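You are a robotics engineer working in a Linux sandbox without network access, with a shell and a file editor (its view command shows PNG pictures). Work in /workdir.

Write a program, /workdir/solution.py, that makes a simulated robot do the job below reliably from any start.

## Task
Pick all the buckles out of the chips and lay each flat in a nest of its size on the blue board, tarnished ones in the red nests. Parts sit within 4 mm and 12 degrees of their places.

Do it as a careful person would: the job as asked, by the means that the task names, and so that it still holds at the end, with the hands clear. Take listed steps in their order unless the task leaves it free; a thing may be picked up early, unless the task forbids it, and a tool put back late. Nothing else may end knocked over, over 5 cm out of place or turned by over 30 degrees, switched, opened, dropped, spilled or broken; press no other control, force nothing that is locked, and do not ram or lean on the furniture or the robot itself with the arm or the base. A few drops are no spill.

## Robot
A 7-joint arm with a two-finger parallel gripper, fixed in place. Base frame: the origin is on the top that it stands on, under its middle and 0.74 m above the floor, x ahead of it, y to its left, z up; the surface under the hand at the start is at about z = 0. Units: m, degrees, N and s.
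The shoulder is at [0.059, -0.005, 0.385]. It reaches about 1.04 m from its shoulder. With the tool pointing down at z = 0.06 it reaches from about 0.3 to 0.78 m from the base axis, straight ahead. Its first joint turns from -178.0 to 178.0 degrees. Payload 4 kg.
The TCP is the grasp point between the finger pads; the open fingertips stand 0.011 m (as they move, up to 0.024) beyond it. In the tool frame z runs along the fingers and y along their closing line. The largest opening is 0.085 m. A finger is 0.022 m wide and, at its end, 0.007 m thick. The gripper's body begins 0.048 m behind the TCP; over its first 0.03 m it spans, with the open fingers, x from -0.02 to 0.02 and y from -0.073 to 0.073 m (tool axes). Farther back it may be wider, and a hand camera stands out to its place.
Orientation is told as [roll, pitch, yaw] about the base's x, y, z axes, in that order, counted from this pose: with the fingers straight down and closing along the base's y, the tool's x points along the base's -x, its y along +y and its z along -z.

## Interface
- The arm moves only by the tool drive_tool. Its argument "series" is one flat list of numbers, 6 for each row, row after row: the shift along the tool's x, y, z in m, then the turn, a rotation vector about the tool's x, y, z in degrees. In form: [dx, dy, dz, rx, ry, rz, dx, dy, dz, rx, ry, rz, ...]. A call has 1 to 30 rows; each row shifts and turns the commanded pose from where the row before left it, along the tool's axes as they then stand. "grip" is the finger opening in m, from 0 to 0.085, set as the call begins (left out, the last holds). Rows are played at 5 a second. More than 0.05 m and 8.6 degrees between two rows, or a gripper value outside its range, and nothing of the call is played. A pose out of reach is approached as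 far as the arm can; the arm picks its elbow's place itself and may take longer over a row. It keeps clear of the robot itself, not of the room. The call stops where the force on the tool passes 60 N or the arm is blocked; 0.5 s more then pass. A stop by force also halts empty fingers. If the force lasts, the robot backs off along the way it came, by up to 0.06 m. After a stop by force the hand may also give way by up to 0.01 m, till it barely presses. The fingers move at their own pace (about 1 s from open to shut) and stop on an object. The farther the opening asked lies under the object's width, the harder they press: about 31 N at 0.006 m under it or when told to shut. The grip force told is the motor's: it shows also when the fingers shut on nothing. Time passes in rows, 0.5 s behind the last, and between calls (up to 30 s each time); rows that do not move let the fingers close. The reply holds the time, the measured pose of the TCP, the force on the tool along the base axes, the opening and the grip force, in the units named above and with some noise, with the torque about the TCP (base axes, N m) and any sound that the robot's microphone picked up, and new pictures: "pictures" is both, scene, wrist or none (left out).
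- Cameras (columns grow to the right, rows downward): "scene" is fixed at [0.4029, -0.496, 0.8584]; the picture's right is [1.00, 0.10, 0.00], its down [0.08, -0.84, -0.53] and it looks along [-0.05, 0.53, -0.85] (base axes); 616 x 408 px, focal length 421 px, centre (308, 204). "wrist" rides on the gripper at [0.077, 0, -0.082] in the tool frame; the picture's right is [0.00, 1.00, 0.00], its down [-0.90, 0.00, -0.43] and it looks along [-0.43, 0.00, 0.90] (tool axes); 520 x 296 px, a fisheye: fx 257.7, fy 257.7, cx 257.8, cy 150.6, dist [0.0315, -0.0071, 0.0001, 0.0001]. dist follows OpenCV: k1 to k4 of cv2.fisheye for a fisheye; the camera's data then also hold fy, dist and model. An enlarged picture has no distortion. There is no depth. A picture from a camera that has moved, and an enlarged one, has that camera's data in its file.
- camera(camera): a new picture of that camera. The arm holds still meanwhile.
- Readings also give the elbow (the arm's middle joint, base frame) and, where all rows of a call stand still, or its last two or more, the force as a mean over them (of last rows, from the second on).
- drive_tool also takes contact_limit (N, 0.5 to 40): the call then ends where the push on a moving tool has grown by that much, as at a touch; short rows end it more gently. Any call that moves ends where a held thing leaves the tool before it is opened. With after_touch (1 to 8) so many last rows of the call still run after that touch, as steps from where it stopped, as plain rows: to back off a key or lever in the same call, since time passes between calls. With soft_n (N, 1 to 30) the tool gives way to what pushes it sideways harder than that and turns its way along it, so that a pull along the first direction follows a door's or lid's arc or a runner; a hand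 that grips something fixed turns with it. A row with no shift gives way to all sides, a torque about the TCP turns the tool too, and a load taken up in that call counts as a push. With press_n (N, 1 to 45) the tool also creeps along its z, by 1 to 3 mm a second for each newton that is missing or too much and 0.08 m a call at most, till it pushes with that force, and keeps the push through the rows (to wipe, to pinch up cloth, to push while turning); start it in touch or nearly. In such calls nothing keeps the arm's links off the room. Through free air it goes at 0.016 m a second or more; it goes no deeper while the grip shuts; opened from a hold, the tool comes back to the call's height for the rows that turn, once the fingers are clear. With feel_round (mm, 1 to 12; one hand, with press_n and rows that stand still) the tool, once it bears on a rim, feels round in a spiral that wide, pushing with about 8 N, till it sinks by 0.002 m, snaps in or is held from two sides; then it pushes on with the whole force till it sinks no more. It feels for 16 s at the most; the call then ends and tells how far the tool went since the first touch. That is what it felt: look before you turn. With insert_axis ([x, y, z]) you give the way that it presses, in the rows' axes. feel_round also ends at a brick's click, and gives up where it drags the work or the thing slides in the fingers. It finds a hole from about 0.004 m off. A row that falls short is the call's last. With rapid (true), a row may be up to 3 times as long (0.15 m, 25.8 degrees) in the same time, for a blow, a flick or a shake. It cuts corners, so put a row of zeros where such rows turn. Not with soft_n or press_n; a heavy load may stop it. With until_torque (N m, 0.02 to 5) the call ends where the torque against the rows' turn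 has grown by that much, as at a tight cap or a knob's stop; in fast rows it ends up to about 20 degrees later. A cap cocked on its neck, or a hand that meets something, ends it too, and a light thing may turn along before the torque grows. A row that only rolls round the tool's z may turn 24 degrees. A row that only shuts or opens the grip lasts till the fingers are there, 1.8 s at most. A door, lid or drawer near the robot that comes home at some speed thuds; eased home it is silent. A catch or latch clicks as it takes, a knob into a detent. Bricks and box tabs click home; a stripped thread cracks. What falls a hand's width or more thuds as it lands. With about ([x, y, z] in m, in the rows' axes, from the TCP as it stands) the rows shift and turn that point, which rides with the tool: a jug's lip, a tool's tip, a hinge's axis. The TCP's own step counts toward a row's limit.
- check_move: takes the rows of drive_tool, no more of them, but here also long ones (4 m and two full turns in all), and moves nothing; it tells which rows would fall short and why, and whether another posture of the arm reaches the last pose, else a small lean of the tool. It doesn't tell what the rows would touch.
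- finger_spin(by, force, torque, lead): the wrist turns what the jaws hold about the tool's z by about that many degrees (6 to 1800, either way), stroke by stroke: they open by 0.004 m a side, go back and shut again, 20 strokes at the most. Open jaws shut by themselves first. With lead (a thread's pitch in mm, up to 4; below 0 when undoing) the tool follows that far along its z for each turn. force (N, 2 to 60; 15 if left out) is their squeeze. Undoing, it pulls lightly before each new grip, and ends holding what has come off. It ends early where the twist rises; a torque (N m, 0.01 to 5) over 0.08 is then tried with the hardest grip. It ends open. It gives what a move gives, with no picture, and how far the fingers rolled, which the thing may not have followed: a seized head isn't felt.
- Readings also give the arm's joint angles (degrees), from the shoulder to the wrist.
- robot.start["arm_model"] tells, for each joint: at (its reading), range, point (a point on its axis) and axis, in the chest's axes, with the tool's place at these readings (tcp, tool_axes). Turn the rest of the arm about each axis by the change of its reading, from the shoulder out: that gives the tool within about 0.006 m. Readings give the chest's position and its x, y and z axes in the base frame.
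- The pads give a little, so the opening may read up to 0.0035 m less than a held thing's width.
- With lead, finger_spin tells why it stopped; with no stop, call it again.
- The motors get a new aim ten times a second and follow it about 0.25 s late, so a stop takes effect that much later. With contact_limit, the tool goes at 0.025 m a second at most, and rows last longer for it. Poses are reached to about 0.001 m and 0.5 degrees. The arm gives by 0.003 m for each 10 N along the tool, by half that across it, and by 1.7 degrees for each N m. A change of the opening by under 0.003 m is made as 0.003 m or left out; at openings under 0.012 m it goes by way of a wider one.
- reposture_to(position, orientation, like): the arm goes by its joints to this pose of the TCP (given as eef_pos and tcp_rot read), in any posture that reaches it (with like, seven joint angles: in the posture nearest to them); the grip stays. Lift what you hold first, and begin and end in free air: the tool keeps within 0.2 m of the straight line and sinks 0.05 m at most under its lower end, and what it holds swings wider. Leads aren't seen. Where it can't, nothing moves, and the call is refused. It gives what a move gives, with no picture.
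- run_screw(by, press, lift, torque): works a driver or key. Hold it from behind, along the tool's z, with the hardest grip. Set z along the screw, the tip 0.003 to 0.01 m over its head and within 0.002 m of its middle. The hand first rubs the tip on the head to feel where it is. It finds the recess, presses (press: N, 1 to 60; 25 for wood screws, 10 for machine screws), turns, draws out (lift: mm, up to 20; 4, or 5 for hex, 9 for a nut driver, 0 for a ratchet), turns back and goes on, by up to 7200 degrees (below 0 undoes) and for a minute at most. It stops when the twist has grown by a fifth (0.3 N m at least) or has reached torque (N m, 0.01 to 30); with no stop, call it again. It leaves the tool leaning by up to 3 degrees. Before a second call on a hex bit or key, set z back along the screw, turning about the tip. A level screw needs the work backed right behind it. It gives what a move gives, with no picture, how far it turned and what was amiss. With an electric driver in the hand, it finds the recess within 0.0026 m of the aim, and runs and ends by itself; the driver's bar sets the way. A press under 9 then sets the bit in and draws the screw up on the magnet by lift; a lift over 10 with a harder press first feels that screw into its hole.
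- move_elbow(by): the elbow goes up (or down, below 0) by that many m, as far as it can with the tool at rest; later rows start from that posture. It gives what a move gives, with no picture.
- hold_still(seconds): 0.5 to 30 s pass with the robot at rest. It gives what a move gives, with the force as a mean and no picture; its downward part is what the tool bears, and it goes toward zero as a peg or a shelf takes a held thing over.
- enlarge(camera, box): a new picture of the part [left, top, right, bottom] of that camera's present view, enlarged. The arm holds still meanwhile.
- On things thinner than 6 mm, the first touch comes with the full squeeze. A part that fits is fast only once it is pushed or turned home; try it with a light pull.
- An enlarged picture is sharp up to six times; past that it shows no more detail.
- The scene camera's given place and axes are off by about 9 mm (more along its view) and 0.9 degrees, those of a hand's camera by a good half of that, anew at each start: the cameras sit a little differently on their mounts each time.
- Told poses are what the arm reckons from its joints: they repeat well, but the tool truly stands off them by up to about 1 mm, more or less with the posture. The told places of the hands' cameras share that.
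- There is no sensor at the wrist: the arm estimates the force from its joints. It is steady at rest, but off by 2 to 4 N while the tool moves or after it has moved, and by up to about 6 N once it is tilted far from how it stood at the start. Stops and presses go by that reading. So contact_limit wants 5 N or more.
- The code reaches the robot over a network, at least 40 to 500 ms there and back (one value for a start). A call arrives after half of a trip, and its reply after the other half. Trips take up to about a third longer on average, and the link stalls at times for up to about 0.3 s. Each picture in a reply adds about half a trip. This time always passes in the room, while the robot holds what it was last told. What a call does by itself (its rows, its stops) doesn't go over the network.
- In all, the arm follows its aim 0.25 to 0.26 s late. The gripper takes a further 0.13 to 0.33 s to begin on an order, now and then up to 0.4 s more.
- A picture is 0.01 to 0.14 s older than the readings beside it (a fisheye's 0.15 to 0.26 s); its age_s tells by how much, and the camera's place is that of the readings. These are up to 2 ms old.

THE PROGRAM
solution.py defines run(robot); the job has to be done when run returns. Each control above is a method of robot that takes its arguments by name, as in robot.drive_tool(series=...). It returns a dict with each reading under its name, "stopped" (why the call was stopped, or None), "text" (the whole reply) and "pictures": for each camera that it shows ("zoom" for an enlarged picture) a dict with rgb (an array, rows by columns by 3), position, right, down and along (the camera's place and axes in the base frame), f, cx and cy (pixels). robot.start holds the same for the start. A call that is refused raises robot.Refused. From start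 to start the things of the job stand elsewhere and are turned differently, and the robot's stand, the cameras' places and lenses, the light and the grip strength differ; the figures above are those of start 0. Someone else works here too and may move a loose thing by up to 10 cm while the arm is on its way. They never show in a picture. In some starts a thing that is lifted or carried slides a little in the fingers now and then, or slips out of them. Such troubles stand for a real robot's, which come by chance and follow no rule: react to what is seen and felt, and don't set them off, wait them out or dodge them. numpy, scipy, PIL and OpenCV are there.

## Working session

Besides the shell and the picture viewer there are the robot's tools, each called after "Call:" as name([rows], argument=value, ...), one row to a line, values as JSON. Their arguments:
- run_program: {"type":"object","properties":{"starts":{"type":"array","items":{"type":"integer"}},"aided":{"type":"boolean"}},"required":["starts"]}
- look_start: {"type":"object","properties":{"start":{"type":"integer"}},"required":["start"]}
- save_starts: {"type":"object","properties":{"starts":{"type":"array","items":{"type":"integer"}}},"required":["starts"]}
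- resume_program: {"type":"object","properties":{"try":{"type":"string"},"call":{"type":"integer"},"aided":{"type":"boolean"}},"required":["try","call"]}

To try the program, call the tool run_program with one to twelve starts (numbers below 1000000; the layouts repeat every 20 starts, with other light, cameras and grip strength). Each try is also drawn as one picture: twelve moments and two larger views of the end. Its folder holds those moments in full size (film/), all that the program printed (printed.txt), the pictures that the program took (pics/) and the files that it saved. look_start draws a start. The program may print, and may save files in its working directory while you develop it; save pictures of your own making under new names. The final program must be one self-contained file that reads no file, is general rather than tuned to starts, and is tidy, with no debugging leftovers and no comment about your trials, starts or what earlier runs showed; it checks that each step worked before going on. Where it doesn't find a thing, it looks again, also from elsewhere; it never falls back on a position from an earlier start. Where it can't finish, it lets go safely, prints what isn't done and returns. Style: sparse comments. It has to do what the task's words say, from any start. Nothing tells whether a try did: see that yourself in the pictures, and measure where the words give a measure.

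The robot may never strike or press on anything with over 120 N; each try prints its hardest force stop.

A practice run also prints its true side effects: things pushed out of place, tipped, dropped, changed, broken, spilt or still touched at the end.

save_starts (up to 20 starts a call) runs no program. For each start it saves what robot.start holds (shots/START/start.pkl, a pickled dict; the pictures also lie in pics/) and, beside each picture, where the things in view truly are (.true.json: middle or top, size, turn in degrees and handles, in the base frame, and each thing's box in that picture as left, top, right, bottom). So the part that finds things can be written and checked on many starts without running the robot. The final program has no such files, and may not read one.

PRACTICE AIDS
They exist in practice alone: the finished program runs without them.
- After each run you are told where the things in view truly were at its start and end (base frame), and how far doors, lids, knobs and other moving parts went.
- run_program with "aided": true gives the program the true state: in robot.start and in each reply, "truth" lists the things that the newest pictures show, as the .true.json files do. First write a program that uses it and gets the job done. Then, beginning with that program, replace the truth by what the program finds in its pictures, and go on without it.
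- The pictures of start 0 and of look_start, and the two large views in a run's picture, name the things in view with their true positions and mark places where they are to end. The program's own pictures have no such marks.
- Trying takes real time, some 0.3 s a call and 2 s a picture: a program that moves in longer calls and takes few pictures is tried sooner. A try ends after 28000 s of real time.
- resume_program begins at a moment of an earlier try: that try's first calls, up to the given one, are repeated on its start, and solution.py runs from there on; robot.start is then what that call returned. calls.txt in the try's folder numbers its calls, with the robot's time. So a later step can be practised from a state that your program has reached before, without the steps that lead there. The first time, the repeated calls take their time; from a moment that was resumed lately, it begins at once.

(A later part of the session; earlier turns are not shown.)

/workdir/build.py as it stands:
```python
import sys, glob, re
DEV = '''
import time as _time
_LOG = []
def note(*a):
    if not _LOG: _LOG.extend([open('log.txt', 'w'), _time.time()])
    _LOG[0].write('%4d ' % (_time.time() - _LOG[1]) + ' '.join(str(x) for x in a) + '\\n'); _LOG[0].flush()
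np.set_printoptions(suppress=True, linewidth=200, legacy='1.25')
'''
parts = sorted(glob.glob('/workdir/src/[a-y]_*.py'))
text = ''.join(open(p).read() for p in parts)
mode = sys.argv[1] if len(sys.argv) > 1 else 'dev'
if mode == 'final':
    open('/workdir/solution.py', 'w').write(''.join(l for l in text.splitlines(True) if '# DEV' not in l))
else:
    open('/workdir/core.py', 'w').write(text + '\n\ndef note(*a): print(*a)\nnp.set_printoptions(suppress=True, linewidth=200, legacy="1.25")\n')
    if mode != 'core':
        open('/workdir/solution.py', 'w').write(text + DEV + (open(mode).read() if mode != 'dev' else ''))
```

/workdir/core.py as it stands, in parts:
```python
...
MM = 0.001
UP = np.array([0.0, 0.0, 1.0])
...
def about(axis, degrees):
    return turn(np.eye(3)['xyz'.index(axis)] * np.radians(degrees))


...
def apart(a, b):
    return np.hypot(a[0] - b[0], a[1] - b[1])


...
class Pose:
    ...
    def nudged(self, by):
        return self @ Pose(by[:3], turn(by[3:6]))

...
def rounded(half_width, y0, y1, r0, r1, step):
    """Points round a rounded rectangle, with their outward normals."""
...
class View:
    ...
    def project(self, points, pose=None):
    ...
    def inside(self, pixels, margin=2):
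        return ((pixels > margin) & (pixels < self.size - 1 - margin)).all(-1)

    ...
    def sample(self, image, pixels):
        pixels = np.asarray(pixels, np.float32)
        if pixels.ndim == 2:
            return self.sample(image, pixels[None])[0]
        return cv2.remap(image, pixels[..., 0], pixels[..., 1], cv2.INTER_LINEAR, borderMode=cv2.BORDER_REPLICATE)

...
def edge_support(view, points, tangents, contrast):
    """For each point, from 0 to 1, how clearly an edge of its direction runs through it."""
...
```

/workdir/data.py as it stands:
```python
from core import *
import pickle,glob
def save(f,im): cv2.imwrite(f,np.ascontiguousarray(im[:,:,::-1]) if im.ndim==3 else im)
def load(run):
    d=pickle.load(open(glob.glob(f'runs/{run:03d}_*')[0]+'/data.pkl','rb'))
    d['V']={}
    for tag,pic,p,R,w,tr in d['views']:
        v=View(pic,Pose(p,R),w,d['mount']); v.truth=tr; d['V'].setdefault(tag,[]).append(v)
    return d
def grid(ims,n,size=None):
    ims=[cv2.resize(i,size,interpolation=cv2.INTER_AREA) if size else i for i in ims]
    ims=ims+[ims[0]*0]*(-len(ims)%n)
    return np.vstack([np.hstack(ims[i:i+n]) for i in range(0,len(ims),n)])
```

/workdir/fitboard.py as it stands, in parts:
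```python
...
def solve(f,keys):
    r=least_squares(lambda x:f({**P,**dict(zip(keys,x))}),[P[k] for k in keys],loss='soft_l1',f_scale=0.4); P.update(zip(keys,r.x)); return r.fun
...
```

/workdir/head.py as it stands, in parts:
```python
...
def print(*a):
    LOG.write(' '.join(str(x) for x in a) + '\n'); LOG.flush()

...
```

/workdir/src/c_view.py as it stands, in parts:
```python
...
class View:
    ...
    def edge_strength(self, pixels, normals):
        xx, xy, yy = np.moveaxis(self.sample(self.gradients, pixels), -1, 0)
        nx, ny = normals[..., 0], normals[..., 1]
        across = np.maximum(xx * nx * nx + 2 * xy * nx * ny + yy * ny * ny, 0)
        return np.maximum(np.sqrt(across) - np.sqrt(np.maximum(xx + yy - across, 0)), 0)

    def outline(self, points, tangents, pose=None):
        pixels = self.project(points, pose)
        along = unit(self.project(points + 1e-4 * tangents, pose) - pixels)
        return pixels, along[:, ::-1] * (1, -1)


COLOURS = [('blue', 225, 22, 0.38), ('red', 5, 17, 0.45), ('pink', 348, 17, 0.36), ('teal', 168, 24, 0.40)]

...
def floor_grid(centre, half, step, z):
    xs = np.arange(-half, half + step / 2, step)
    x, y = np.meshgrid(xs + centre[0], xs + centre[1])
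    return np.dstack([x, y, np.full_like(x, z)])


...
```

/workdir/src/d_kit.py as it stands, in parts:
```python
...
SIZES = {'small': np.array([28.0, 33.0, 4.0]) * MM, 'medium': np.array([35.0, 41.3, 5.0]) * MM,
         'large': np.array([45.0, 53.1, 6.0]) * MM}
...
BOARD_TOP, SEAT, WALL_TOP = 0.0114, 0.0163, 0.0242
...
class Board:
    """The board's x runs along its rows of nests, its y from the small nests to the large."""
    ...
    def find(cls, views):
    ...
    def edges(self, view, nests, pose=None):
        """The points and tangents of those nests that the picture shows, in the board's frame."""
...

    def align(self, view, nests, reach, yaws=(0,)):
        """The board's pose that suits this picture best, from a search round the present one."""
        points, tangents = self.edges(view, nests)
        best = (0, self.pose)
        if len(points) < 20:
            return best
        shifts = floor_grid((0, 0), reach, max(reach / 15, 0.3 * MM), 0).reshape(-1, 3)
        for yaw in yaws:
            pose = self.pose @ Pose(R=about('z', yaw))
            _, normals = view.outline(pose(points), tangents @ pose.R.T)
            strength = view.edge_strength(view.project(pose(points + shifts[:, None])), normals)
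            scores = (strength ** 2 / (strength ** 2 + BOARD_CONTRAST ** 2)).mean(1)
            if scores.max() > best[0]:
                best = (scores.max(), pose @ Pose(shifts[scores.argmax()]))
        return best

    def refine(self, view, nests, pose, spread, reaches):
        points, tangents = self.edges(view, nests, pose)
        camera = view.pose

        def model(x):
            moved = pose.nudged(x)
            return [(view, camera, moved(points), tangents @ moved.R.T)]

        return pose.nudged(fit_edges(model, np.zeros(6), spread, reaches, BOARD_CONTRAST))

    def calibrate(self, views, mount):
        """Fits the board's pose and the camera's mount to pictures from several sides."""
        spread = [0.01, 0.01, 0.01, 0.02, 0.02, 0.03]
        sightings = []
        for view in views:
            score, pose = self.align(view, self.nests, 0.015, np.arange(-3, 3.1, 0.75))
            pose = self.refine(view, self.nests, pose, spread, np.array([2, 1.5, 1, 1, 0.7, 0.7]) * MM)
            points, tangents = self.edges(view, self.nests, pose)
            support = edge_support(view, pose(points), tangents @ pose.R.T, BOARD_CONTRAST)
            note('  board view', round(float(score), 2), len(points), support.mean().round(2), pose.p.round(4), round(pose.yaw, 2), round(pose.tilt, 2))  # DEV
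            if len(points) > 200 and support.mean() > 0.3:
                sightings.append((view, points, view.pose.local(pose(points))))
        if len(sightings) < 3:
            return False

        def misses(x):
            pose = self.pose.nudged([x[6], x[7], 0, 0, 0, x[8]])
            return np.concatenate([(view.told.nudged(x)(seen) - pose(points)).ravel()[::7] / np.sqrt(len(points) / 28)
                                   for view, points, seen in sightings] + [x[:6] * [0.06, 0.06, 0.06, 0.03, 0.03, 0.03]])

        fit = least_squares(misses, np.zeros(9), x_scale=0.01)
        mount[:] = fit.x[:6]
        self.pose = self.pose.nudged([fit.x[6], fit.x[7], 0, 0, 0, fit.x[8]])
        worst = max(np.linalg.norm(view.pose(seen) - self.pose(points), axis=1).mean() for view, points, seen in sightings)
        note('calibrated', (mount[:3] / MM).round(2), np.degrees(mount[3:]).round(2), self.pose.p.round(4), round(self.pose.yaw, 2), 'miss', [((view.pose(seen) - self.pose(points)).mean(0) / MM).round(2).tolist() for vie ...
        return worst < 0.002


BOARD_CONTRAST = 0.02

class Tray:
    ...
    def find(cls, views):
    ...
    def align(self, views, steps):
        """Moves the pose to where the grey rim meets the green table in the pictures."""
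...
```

```bash
cd /workdir; sed -i "s#glob.glob(f'runs/{run:03d}_\*')\[0\]#glob.glob(f'runs/{run:03d}_*' if isinstance(run,int) else f'runs/{run}')[0]#" data.py
for s in 24 33 35; do grep "board" runs/009_start$s/log.txt | cut -c1-120; done
cat > t4.py <<'EOF'
from data import *
ims=[]
for s in (24,33,35):
    d=load(f'009_start{s}'); b=Board(Pose(*d['board']))
    for v in d['V']['board'][:3]:
        sc,pose=b.align(v,b.nests,0.015,np.arange(-3,3.1,.75))
        pose=b.refine(v,b.nests,pose,[0.01, 0.01, 0.01, 0.02, 0.02, 0.03],np.array([2, 1.5, 1, 1, 0.7, 0.7]) * MM)
        P,T=b.edges(v,b.nests,pose); im=v.rgb.copy()
        for a,c in v.project(pose(P)): cv2.circle(im,(int(a*16),int(c*16)),10,(255,255,0),-1,cv2.LINE_AA,4)
        ims.append(im); print(s,round(sc,2),edge_support(v,pose(P),T@pose.R.T,.02).mean().round(2),pose.p.round(4),round(pose.yaw,2),round(pose.tilt,2))
save('v/a.png',grid(ims[3:],3))
EOF
python3 t4.py
```

```text
  17 board 0.67 [0.185 0.26  0.   ] -45
  33   board view 0.51 1040 0.65 [ 0.1758  0.272  -0.0042] -44.9 2.04
  34   board view 0.55 719 0.55 [ 0.1743  0.2668 -0.0013] -44.9 0.22
  34   board view 0.52 1026 0.55 [ 0.1793  0.2723 -0.0017] -44.84 0.31
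  35   board view 0.55 894 0.62 [ 0.1828  0.2693 -0.0012] -44.97 1.78
  16 board 0.84 [0.155 0.3   0.   ] -45
  33   board view 0.58 1169 0.74 [ 0.1511  0.301  -0.0036] -44.89 0.82
  33   board view 0.65 946 0.89 [ 0.1463  0.3116 -0.003 ] -44.79 0.17
  34   board view 0.69 880 0.89 [ 0.1375  0.2949 -0.0026] -44.81 0.56
  34   board view 0.39 633 0.38 [0.1375 0.3041 0.0002] -44.65 0.58
  15 board 0.84 [0.32 0.13 0.  ] -87
  30   board view 0.62 1183 0.78 [0.3223 0.1151 0.0024] -89.4 0.47
  31   board view 0.67 1085 0.86 [0.3184 0.1214 0.0032] -89.71 0.25
  32   board view 0.43 1134 0.46 [ 0.3167  0.1145 -0.0009] -89.56 1.15
  32   board view 0.68 921 0.84 [0.308  0.1154 0.0035] -89.75 0.37
24 0.58 0.65 [ 0.178   0.269  -0.0029] -43.06 0.37
24 0.56 0.6 [ 0.1797  0.2686 -0.0018] -42.97 0.95
24 0.55 0.57 [ 0.1772  0.267  -0.0009] -42.98 0.62
33 0.72 0.87 [ 0.1426  0.3049 -0.0016] -46.55 0.79
33 0.74 0.89 [ 0.1413  0.3062 -0.0013] -46.66 0.47
33 0.77 0.89 [ 0.1402  0.3048 -0.0016] -46.68 0.21
35 0.8 0.85 [0.3173 0.1155 0.0008] -91.37 0.86
35 0.79 0.86 [0.316  0.1177 0.0007] -91.28 0.92
35 0.79 0.89 [0.3158 0.1147 0.0018] -91.28 1.17
```

View /workdir/v/a.png

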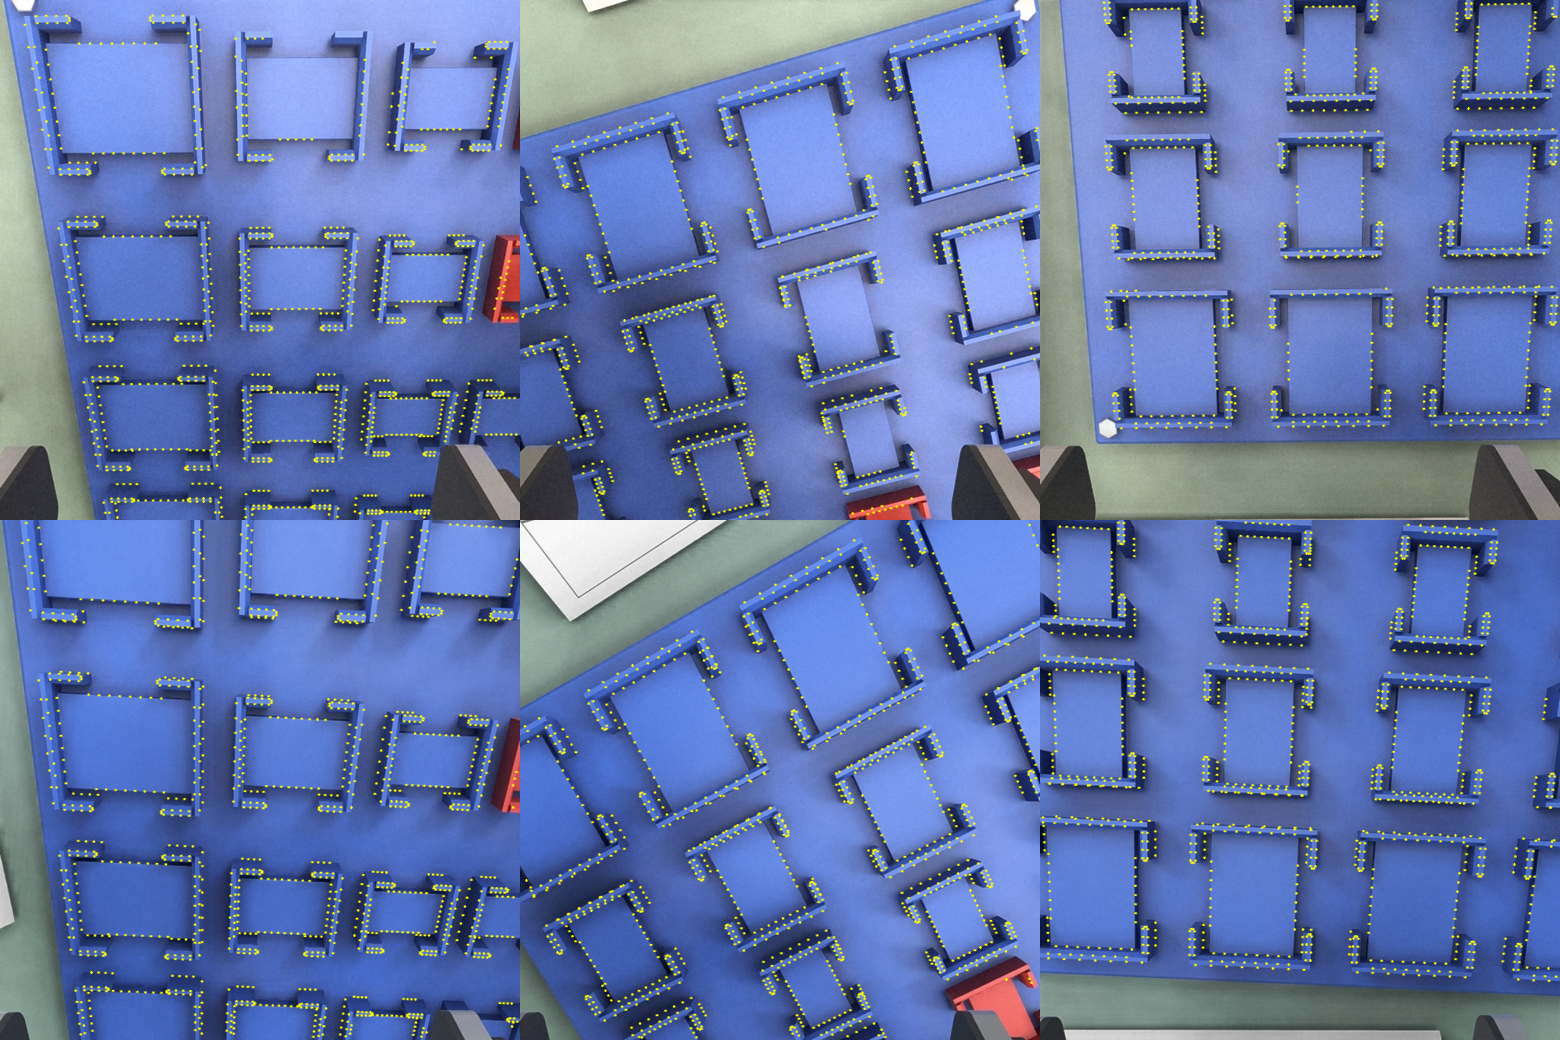

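```bash
cd /workdir; cat > t4.py <<'EOF'
from data import *
ims=[]
for s in (24,):
    d=load(f'009_start{s}'); b=Board(Pose(*d['board']))
    for v in d['V']['board'][1:3]:
        sc,pose=b.align(v,b.nests,0.015,np.arange(-3,3.1,.75))
        pose=b.refine(v,b.nests,pose,[0.01, 0.01, 0.01, 0.02, 0.02, 0.03],np.array([2, 1.5, 1, 1, 0.7, 0.7]) * MM)
        P,T=b.edges(v,b.nests,pose); im=cv2.resize(v.rgb,None,fx=1.7,fy=1.7)
        for a,c in v.project(pose(P))*1.7+.35: cv2.circle(im,(int(a*16),int(c*16)),12,(255,255,0),-1,cv2.LINE_AA,4)
        ims.append(im)
save('v/a.png',grid(ims,2))
EOF
python3 t4.py
```

```text
(no output)
```

View /workdir/v/a.png

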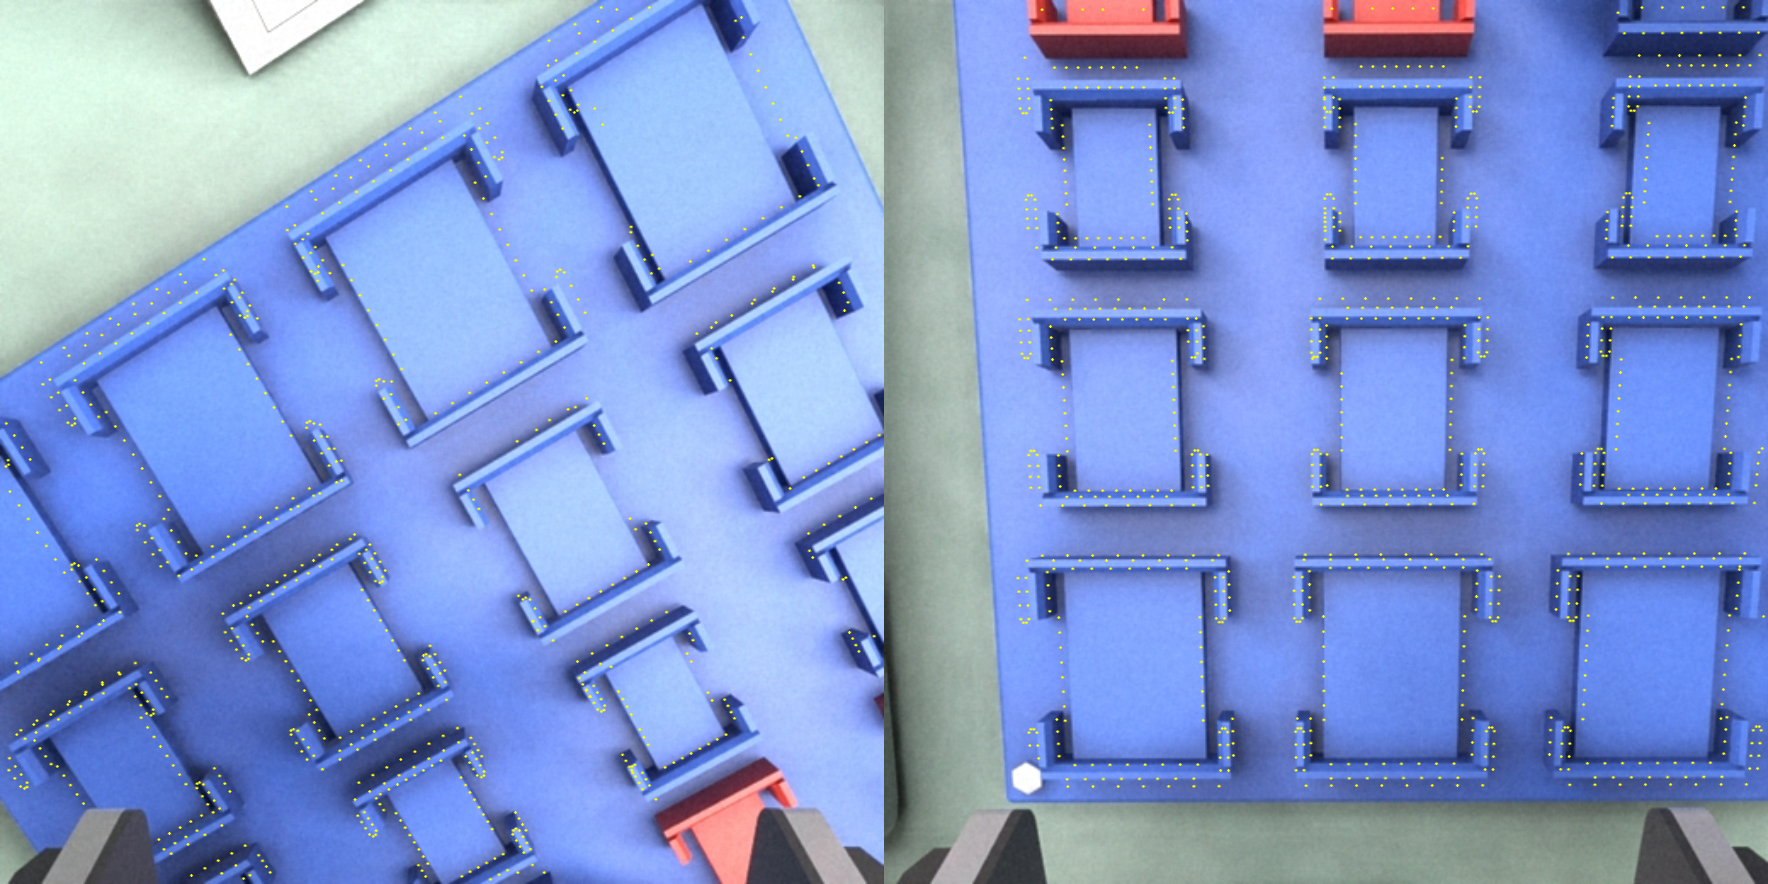

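```bash
cd /workdir; python3 - <<'EOF'
s=open('src/d_kit.py').read()
a=s.index("    def align(self, view, nests, reach"); b=s.index("    def refine(self, view")
s=s[:a]+'''    def align(self, view, nests, reach):
        """The shift along the board that lays these nests best on the picture's edges, or None."""
        points, tangents = self.edges(view, nests)
        if len(points) < 40:
            return None
        shifts = floor_grid((0, 0), reach, max(reach / 35, 0.25 * MM), 0).reshape(-1, 3)
        _, normals = view.outline(self.pose(points), tangents @ self.pose.R.T)
        strength = view.edge_strength(view.project(self.pose(points + shifts[:, None])), normals)
        return shifts[(strength ** 2 / (strength ** 2 + BOARD_CONTRAST ** 2)).mean(1).argmax()]

'''+s[b:]
a=s.index("    def calibrate(self"); b=s.index("BOARD_CONTRAST = 0.02")
s=s[:a]+'''    def sighting(self, view, reach):
        """Points of the board and where the picture shows them, or None."""
        shifts = [(nest.place + SEAT * UP, self.align(view, [nest], reach)) for nest in self.nests]
        shifts = [(place, shift) for place, shift in shifts if shift is not None]
        if len(shifts) < 4:
            return None
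        places, shifts = map(np.array, zip(*shifts))
        pixels = view.project(self.pose(places + shifts))
        spread = np.array([0.02, 0.02, 0.01, 0.01, 0.01, 0.04])
        fit = least_squares(lambda x: np.r_[(view.project(self.pose.nudged(x)(places)) - pixels).ravel(), x / spread],
                            np.r_[np.median(shifts, axis=0), 0, 0, 0], x_scale=spread, loss='soft_l1')
        pose = self.refine(view, self.nests, self.pose.nudged(fit.x), spread, np.array([1.5, 1, 1, 0.7, 0.7]) * MM)
        points, tangents = self.edges(view, self.nests, pose)
        support = edge_support(view, pose(points), tangents @ pose.R.T, BOARD_CONTRAST).mean()
        note('  board view', len(places), len(points), support.round(2), pose.p.round(4), round(pose.yaw, 2), round(pose.tilt, 2))  # DEV
        return (view, points[::5], view.project(pose(points[::5]))) if support > 0.45 else None

    def calibrate(self, views, mount):
        """Fits the board's pose and the camera's mount to pictures from several sides."""
        for reach in (0.024, 0.005):
            sightings = [s for s in (self.sighting(view, reach) for view in views) if s]
            if len(sightings) < 3:
                return False

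            def misses(x):
                pose = self.pose.nudged([x[6], x[7], 0, 0, 0, x[8]])
                return [(view.project(pose(points), view.told.nudged(x)) - pixels) / view.f
                        * np.linalg.norm(pose(points.mean(0)) - view.told.p) for view, points, pixels in sightings]

            def residuals(x):
                return np.concatenate([np.r_[m.mean(0) / (0.5 * MM), (m - m.mean(0)).ravel() / (0.1 * MM * len(m) ** 0.5)]
                                       for m in misses(x)] + [x[:3] / 0.004, x[3:6] / 0.006])

            x = least_squares(residuals, np.r_[mount, 0, 0, 0], x_scale=0.01).x
            worst = max(np.linalg.norm(m, axis=1).mean() for m in misses(x))
            note('calibrated', (x[:3] / MM).round(2), np.degrees(x[3:6]).round(2), 'miss', [(np.linalg.norm(m, axis=1).mean() / MM).round(2) for m in misses(x)])  # DEV
            mount[:] = x[:6]
            self.pose = self.pose.nudged([x[6], x[7], 0, 0, 0, x[8]])
        note('board at', self.pose.p.round(4), round(self.pose.yaw, 2))  # DEV
        return worst < 1.5 * MM


'''+s[b:]
open('src/d_kit.py','w').write(s)
s=open('src/c_view.py').read()
s=s.replace("('blue', 225, 22, 0.38)","('blue', 225, 22, 0.25)")
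open('src/c_view.py','w').write(s)
EOF
python3 build.py core; cat > t5.py <<'EOF'
from data import *
import time,core
out={}
for r in ['008_start9']+[f'009_start{s}' for s in (24,26,28,30,33,35,37,38)]:
    d=load(r); d['mount'][:]=0; t=time.time()
    core.note=lambda *a:None
    b=Board.find(d['V']['wide'])
    L=[]; core.note=lambda *a:L.append(a)
    ok=b.calibrate(d['V']['board'],d['mount'])
    print(r,ok,round(time.time()-t),[x[3] for x in L if 'view' in x[0]],*L[-2][1:],*L[-1][1:])
    out[r]=(d['mount'].copy(),b.pose.p,b.pose.R)
pickle.dump(out,open('cal.pkl','wb'))
EOF
python3 t5.py
```

```text
008_start9 True 4 [0.82, 0.85, 0.83, 0.82, 0.81, 0.84, 0.83, 0.82] [-0.55 -4.46 -4.1 ] [-0.12 -0.09  0.16] miss [0.29, 0.33, 0.16, 0.17] [0.1776 0.1987 0.    ] -44.66
009_start24 True 4 [0.84, 0.86, 0.86, 0.85, 0.84, 0.86, 0.86, 0.85] [ -0.97  -1.35 -13.17] [ 0.07 -0.1   0.06] miss [0.29, 0.14, 0.38, 0.21] [0.1778 0.2692 0.    ] -44.93
009_start26 True 4 [0.84, 0.84, 0.86, 0.84, 0.84, 0.84, 0.86, 0.84] [ 3.44  1.7  -7.15] [0.41 0.19 0.11] miss [0.16, 0.19, 0.07, 0.28] [0.0859 0.266  0.    ] 0.16
009_start28 True 3 [0.89, 0.87, 0.89, 0.87, 0.89, 0.87, 0.89, 0.88] [-2.8  -2.68 -6.18] [-0.22 -0.02  0.14] miss [0.3, 0.3, 0.39, 0.16] [0.248 0.198 0.   ] -45.05
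009_start30 True 4 [0.82, 0.82, 0.85, 0.84, 0.82, 0.82, 0.85, 0.84] [-0.03  6.99 -7.33] [ 0.36 -0.44 -0.16] miss [0.1, 0.32, 0.24, 0.1] [0.2479 0.1987 0.    ] -45.27
009_start33 True 4 [0.86, 0.88, 0.88, 0.86, 0.86, 0.88, 0.88, 0.86] [ 4.    7.72 -1.58] [-0.34  0.06 -0.09] miss [0.39, 0.34, 0.19, 0.2] [0.141  0.3038 0.    ] -44.69
009_start35 True 4 [0.85, 0.86, 0.89, 0.84, 0.85, 0.86, 0.89, 0.84] [ 6.33 -2.02  2.93] [-0.29  0.11  0.12] miss [0.2, 0.09, 0.22, 0.26] [0.3153 0.1152 0.    ] -89.8
009_start37 True 4 [0.82, 0.87, 0.85, 0.84, 0.82, 0.86, 0.86, 0.84] [-2.53 -2.28 -5.45] [ 0.64 -0.2   0.08] miss [0.33, 0.1, 0.35, 0.2] [0.1773 0.1987 0.    ] -45.11
009_start38 True 3 [0.82, 0.83, 0.85, 0.82, 0.82, 0.83, 0.85, 0.83] [7.74 2.85 0.18] [-0.18  0.41  0.03] miss [0.05, 0.06, 0.13, 0.15] [0.248  0.1987 0.    ] -45.34
```

```bash
cd /workdir; cat >> data.py <<'EOF'
RUNS=['008_start9']+[f'009_start{s}' for s in (24,26,28,30,33,35,37,38)]
def loadcal(r):
    d=load(r); c=pickle.load(open('cal.pkl','rb'))[r]; d['mount'][:]=c[0]; d['board']=c[1:]
    seen={}
    for v in d['views']:
        for k in v[5] or []: seen[tuple(np.round(k['centre'][:2], 2))] = k
    d['T']=[]
    for k in seen.values():
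        if all(apart(k['centre'],j['centre'])>0.005 for j in d['T']): d['T'].append(k)
    return d
def size_of(k): return 'small' if k['name'][0] in 'st' else k['name'].split()[0]
def dots(v,P,z=1,col=(255,255,0),im=None):
    if im is None: im=cv2.resize(v.rgb,None,fx=z,fy=z,interpolation=cv2.INTER_CUBIC)
    for a,c in (v.project(P)+.5)*z-.5: cv2.circle(im,(int(a*16),int(c*16)),16,col,-1,cv2.LINE_AA,4)
    return im
def centre_truth(d,v):
    return min(d['T'],key=lambda k:np.linalg.norm(v.project(np.array(k['centre']))-260))
EOF
cat > t6.py <<'EOF'
from data import *
def shape(size):
    s=SIZES[size][0]/0.045
    L=[(22.4,-26.4,26.4,7,14,1),(15.6,6.0,11.6,2.6,2.6,-1),(16.6,-4.5,1.5,2.8,2.8,-1),(16.2,-21.4,-9.2,3,3,-1)]
    P=np.vstack([rounded(*l[:5],2.5)[0] for l in L]); z=2+1.5*(P[:,1]/26.5)**2
    return np.c_[P,z]*s*MM
ims=[]
for r in RUNS[1:5]:
    d=loadcal(r)
    for v in [d['V']['close'][-3],d['V']['close2'][-3],d['V']['close2'][-1]]:
        k=centre_truth(d,v); pose=Pose(k['centre'],about('z',k['yaw']))
        ims.append(dots(v,pose(shape(size_of(k)))))
save('v/a.png',grid([ims[i] for i in (0,3,6,9,1,4,7,10,2,5,8,11)],4,(470,470)))
EOF
python3 t6.py
```

```text
(no output)
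```

View /workdir/v/a.png

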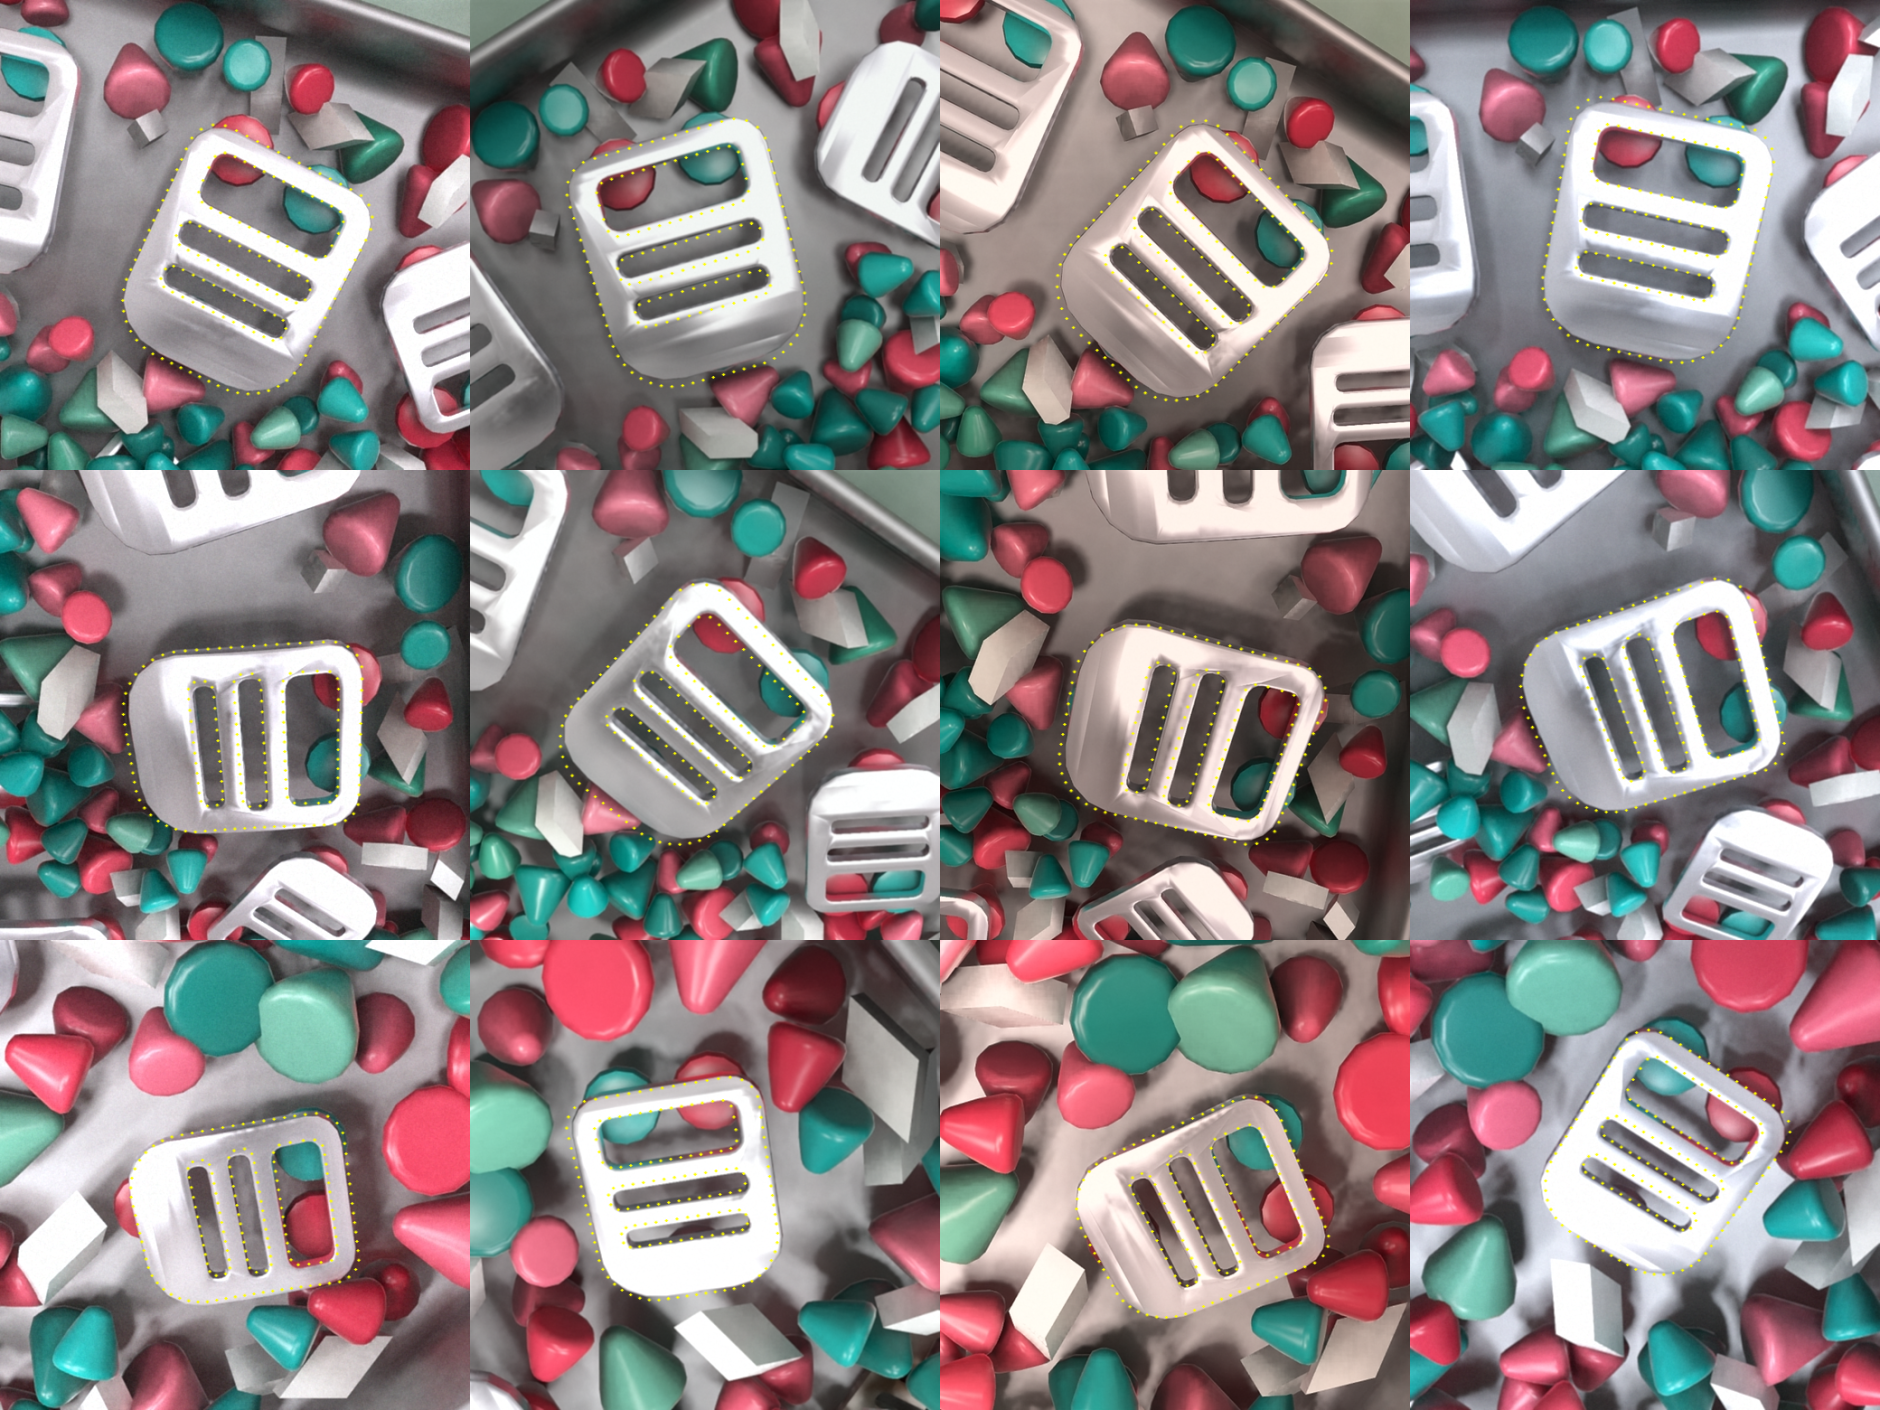

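```bash
cd /workdir; cat > t7.py <<'EOF'
from data import *
from scipy.sparse import lil_matrix
S0=dict(a=22.1,b0=-26.1,b1=26.0,r0=7,r1=14,w1=15.4,l1=6.1,h1=11.4,q1=2.5,w2=16.4,l2=-4.3,h2=1.3,q2=2.6,w3=16.1,l3=-21.2,h3=-9.3,q3=3,z=2,k=1.5,k1=0,k3=0,k4=0)
K=list(S0)
def loop(a,y0,y1,r0,r1):
    pts=[];nr=[]
    cs=[(a-r1,y1-r1,r1),(r1-a,y1-r1,r1),(r0-a,y0+r0,r0),(a-r0,y0+r0,r0)]
    for i,(cx,cy,r) in enumerate(cs):
        for t in np.radians(90*i+np.array([15,45,75])):
            pts.append((cx+r*np.cos(t),cy+r*np.sin(t)));nr.append((np.cos(t),np.sin(t)))
        t=np.radians(90*i+90);n=np.array([np.cos(t),np.sin(t)]);c2=cs[(i+1)%4]
        for f in np.linspace(.1,.9,7 if i%2 or a>20 else 1):
            pts.append((np.array([cx,cy])+r*n)*(1-f)+f*(np.array(c2[:2])+c2[2]*n));nr.append(n)
    return np.array(pts),np.array(nr)
def shape(x):
    p=dict(zip(K,x)); L=[loop(p['a'],p['b0'],p['b1'],p['r0'],p['r1'])]+[loop(p[f'w{i}'],p[f'l{i}'],p[f'h{i}'],p[f'q{i}'],p[f'q{i}']) for i in (1,2,3)]
    P=np.vstack([l[0] for l in L]);N=np.vstack([l[1]*(1 if i==0 else -1) for i,l in enumerate(L)]);y=P[:,1]/26.5
    return np.c_[P,p['z']+p['k']*y*y+p['k1']*y+p['k3']*y**3+p['k4']*y**4]*MM,np.c_[N,0*y]
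inst=[];M=[];D=[]
for si,r in enumerate(RUNS[1:]):
    d=loadcal(r); M.append(d['mount'].copy()); D.append(d)
    for tag in ('tile','close','close2'):
        for v in d['V'][tag]:
            v.g=cv2.GaussianBlur(np.log(v.rgb.min(2).astype(np.float32)+20),(0,0),.8)
            for k in d['T']:
                if k['tilt']<=1 and k['name'][0]!='t':
                    pose=Pose(k['centre'],about('z',k['yaw'])); s=SIZES[size_of(k)][0]/.045
                    if v.inside(v.project(pose(shape(list(S0.values()))[0]*s)),6).all() and (tag!='tile' or k['name'][0]!='s'): inst.append((si,v,pose,s,tag))
M0=np.array(M); n=len(inst); print(n); nk=len(K)
x=np.r_[list(S0.values()),(M0/[MM,MM,MM,.005,.005,.005]).ravel(),np.zeros(3*n)]
def parts(x): return shape(x[:nk]),x[nk:nk+48].reshape(8,6)*[MM,MM,MM,.005,.005,.005],x[nk+48:].reshape(n,3)
def place(i,o): return inst[i][2].nudged([o[0]*MM,o[1]*MM,0,0,0,o[2]*.017])
for reach in (1.6,1.0,.6,.5):
    (P,N),Ms,O=parts(x); obs=[]
    for i,(si,v,_,s,tag) in enumerate(inst):
        cam=v.told.nudged(Ms[si]); pose=place(i,O[i]); uv,nr=v.outline(pose(P*s),np.cross(UP,N)@pose.R.T,cam)
        nr*=np.sign(((v.project(pose(P*s+1e-4*N),cam)-uv)*nr).sum(1))[:,None]
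        R=max(1.5,reach*MM*v.f/np.linalg.norm(cam.p-pose.p)); st=np.arange(-R-1,R+1.01,.25)
        pr=v.sample(v.g,uv[:,None]+st[:,None]*nr[:,None]); g=pr[:,:-8]-pr[:,8:]; k=g.argmax(1); ok=(k>0)&(k<g.shape[1]-1)&(g.max(1)>.1)
        obs.append((np.flatnonzero(ok),(uv+st[4:-4][k][:,None]*nr)[ok],nr[ok]))
    def f(x):
        (P,N),Ms,O=parts(x); cams={}
        out=[((v.project(place(i,O[i])(P[j]*s),v.told.nudged(Ms[si]))-q)*nr).sum(1) for i,((si,v,_,s,tag),(j,q,nr)) in enumerate(zip(inst,obs))]
        return np.concatenate(out+[O.ravel()*1.5])
    m=len(f(x)); sp=lil_matrix((m,len(x)),dtype=int); a=0
    for i,(j,_,_) in enumerate(obs):
        b=a+len(j); sp[a:b,:nk]=1; sp[a:b,nk+6*inst[i][0]:nk+6*inst[i][0]+6]=1; sp[a:b,nk+48+3*i:nk+51+3*i]=1; a=b
    for i in range(3*n): sp[a+i,nk+48+i]=1
    from scipy.optimize._numdiff import approx_derivative
    for it in range(2):
        r=f(x); J=approx_derivative(f,x,method='2-point',abs_step=1e-4,sparsity=sp).tocsr(); w=1/(1+(r/.7)**2); w[-3*n:]=1
        H=(J.T@J.multiply(w[:,None])).toarray()+1e-3*np.eye(len(x)); x=x-np.linalg.solve(H,J.T@(w*r))
    print(reach,np.median(abs(f(x))).round(2),parts(x)[2].std(0).round(2),flush=True)
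print({k:round(float(v),2) for k,v in zip(K,x)})
Ms=parts(x)[1]
for a,b in zip(Ms,M0): print((a[:3]/MM).round(1),np.degrees(a[3:]).round(2),'diff',((a-b)[:3]/MM).round(1),np.degrees((a-b)[3:]).round(2))
pickle.dump((Ms,x[:nk]),open('truemount.pkl','wb'))
EOF
time python3 t7.py
```

```text
129
1.6 0.34 [0.39 0.38 0.29]
1.0 0.3 [0.43 0.44 0.3 ]
0.6 0.27 [0.43 0.44 0.3 ]
0.5 0.26 [0.43 0.44 0.3 ]
{'a': 22.11, 'b0': -26.2, 'b1': 26.39, 'r0': 8.06, 'r1': 13.56, 'w1': 15.12, 'l1': 6.18, 'h1': 11.17, 'q1': 2.19, 'w2': 16.19, 'l2': -4.13, 'h2': 1.19, 'q2': 2.18, 'w3': 16.11, 'l3': -21.01, 'h3': -9.11, 'q3': 3.19, 'z': 0.86, 'k': -2.05, 'k1': -0.11, 'k3': 0.01, 'k4': -0.65}
[ -1.1  -2.8 -10.6] [-0.09 -0.17  0.14] diff [-0.1 -1.5  2.5] [-0.16 -0.07  0.08]
[ 2.6  2.  -4.5] [0.58 0.11 0.4 ] diff [-0.8  0.3  2.7] [ 0.17 -0.08  0.28]
[-3.7 -3.1 -3.9] [-0.16  0.09  0.05] diff [-0.9 -0.4  2.2] [ 0.07  0.11 -0.09]
[-0.2  6.6 -4.9] [ 0.48 -0.38 -0.52] diff [-0.2 -0.4  2.4] [ 0.13  0.07 -0.36]
[3.1 7.2 0.7] [-0.28  0.23  0.16] diff [-0.9 -0.5  2.3] [0.06 0.17 0.25]
[ 5.3 -3.4  5.1] [-0.52  0.49  0.35] diff [-1.  -1.4  2.2] [-0.23  0.37  0.24]
[-2.6 -3.2 -2.9] [ 0.64 -0.29 -0.02] diff [-0.  -0.9  2.6] [-0.   -0.09 -0.1 ]
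[6.6 3.3 2.6] [ 0.06  0.63 -0.25] diff [-1.1  0.5  2.4] [ 0.24  0.22 -0.28]
real	0m5.396s
user	0m5.288s
sys	0m0.272s
```

```bash
cd /workdir; sed -e 's/H=(J.T@J.multiply(w\[:,None\])).toarray()+1e-3\*np.eye(len(x))/H=(J.T@J.multiply(w[:,None])).toarray()+np.diag([1e-3 if not(nk<=i<nk+48 and (i-nk)%6==2) else 1e7 for i in range(len(x))])/' t7.py > t8.py; python3 t8.py; python3 - <<'EOF'
import sys; sys.path.insert(0,'/workdir')
from data import *
ims=[]
for r in RUNS[1:]:
    d=loadcal(r)
    for v in d['V']['close2']:
        k=centre_truth(d,v)
        if k['name'][0]=='t' or k['tilt']>20: ims.append(v.rgb[70:450,70:450])
print(len(ims)); save('v/a.png',grid(ims[:20],5))
EOF
```

```text
129
1.6 0.36 [0.35 0.35 0.29]
1.0 0.31 [0.4  0.41 0.3 ]
0.6 0.28 [0.4  0.42 0.3 ]
0.5 0.27 [0.4  0.42 0.3 ]
{'a': 22.28, 'b0': -26.51, 'b1': 26.45, 'r0': 8.09, 'r1': 13.71, 'w1': 15.23, 'l1': 6.11, 'h1': 11.13, 'q1': 2.2, 'w2': 16.31, 'l2': -4.28, 'h2': 1.07, 'q2': 2.19, 'w3': 16.23, 'l3': -21.28, 'h3': -9.3, 'q3': 3.21, 'z': 2.16, 'k': -2.01, 'k1': -0.07, 'k3': 0.0, 'k4': -0.63}
[ -0.9  -3.1 -13.2] [-0.22 -0.2   0.13] diff [ 0.1 -1.7  0. ] [-0.29 -0.1   0.07]
[ 2.4  1.3 -7.1] [0.32 0.18 0.42] diff [-1.1 -0.4  0. ] [-0.09 -0.01  0.3 ]
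[-3.6 -2.7 -6.2] [-0.17  0.06  0.03] diff [-0.8 -0.1 -0. ] [ 0.06  0.07 -0.12]
[-0.1  6.6 -7.3] [ 0.39 -0.4  -0.52] diff [-0.1 -0.4  0. ] [ 0.04  0.04 -0.35]
[ 2.9  7.7 -1.6] [-0.27  0.28  0.23] diff [-1.1 -0.   0. ] [0.06 0.22 0.31]
[ 5.  -3.1  2.9] [-0.54  0.59  0.42] diff [-1.4 -1.1 -0. ] [-0.25  0.48  0.3 ]
[-2.4 -3.7 -5.5] [ 0.43 -0.33 -0.01] diff [ 0.2 -1.5  0. ] [-0.21 -0.13 -0.1 ]
[6.3 3.3 0.2] [-0.05  0.73 -0.21] diff [-1.5  0.4  0. ] [ 0.13  0.32 -0.24]
31
```

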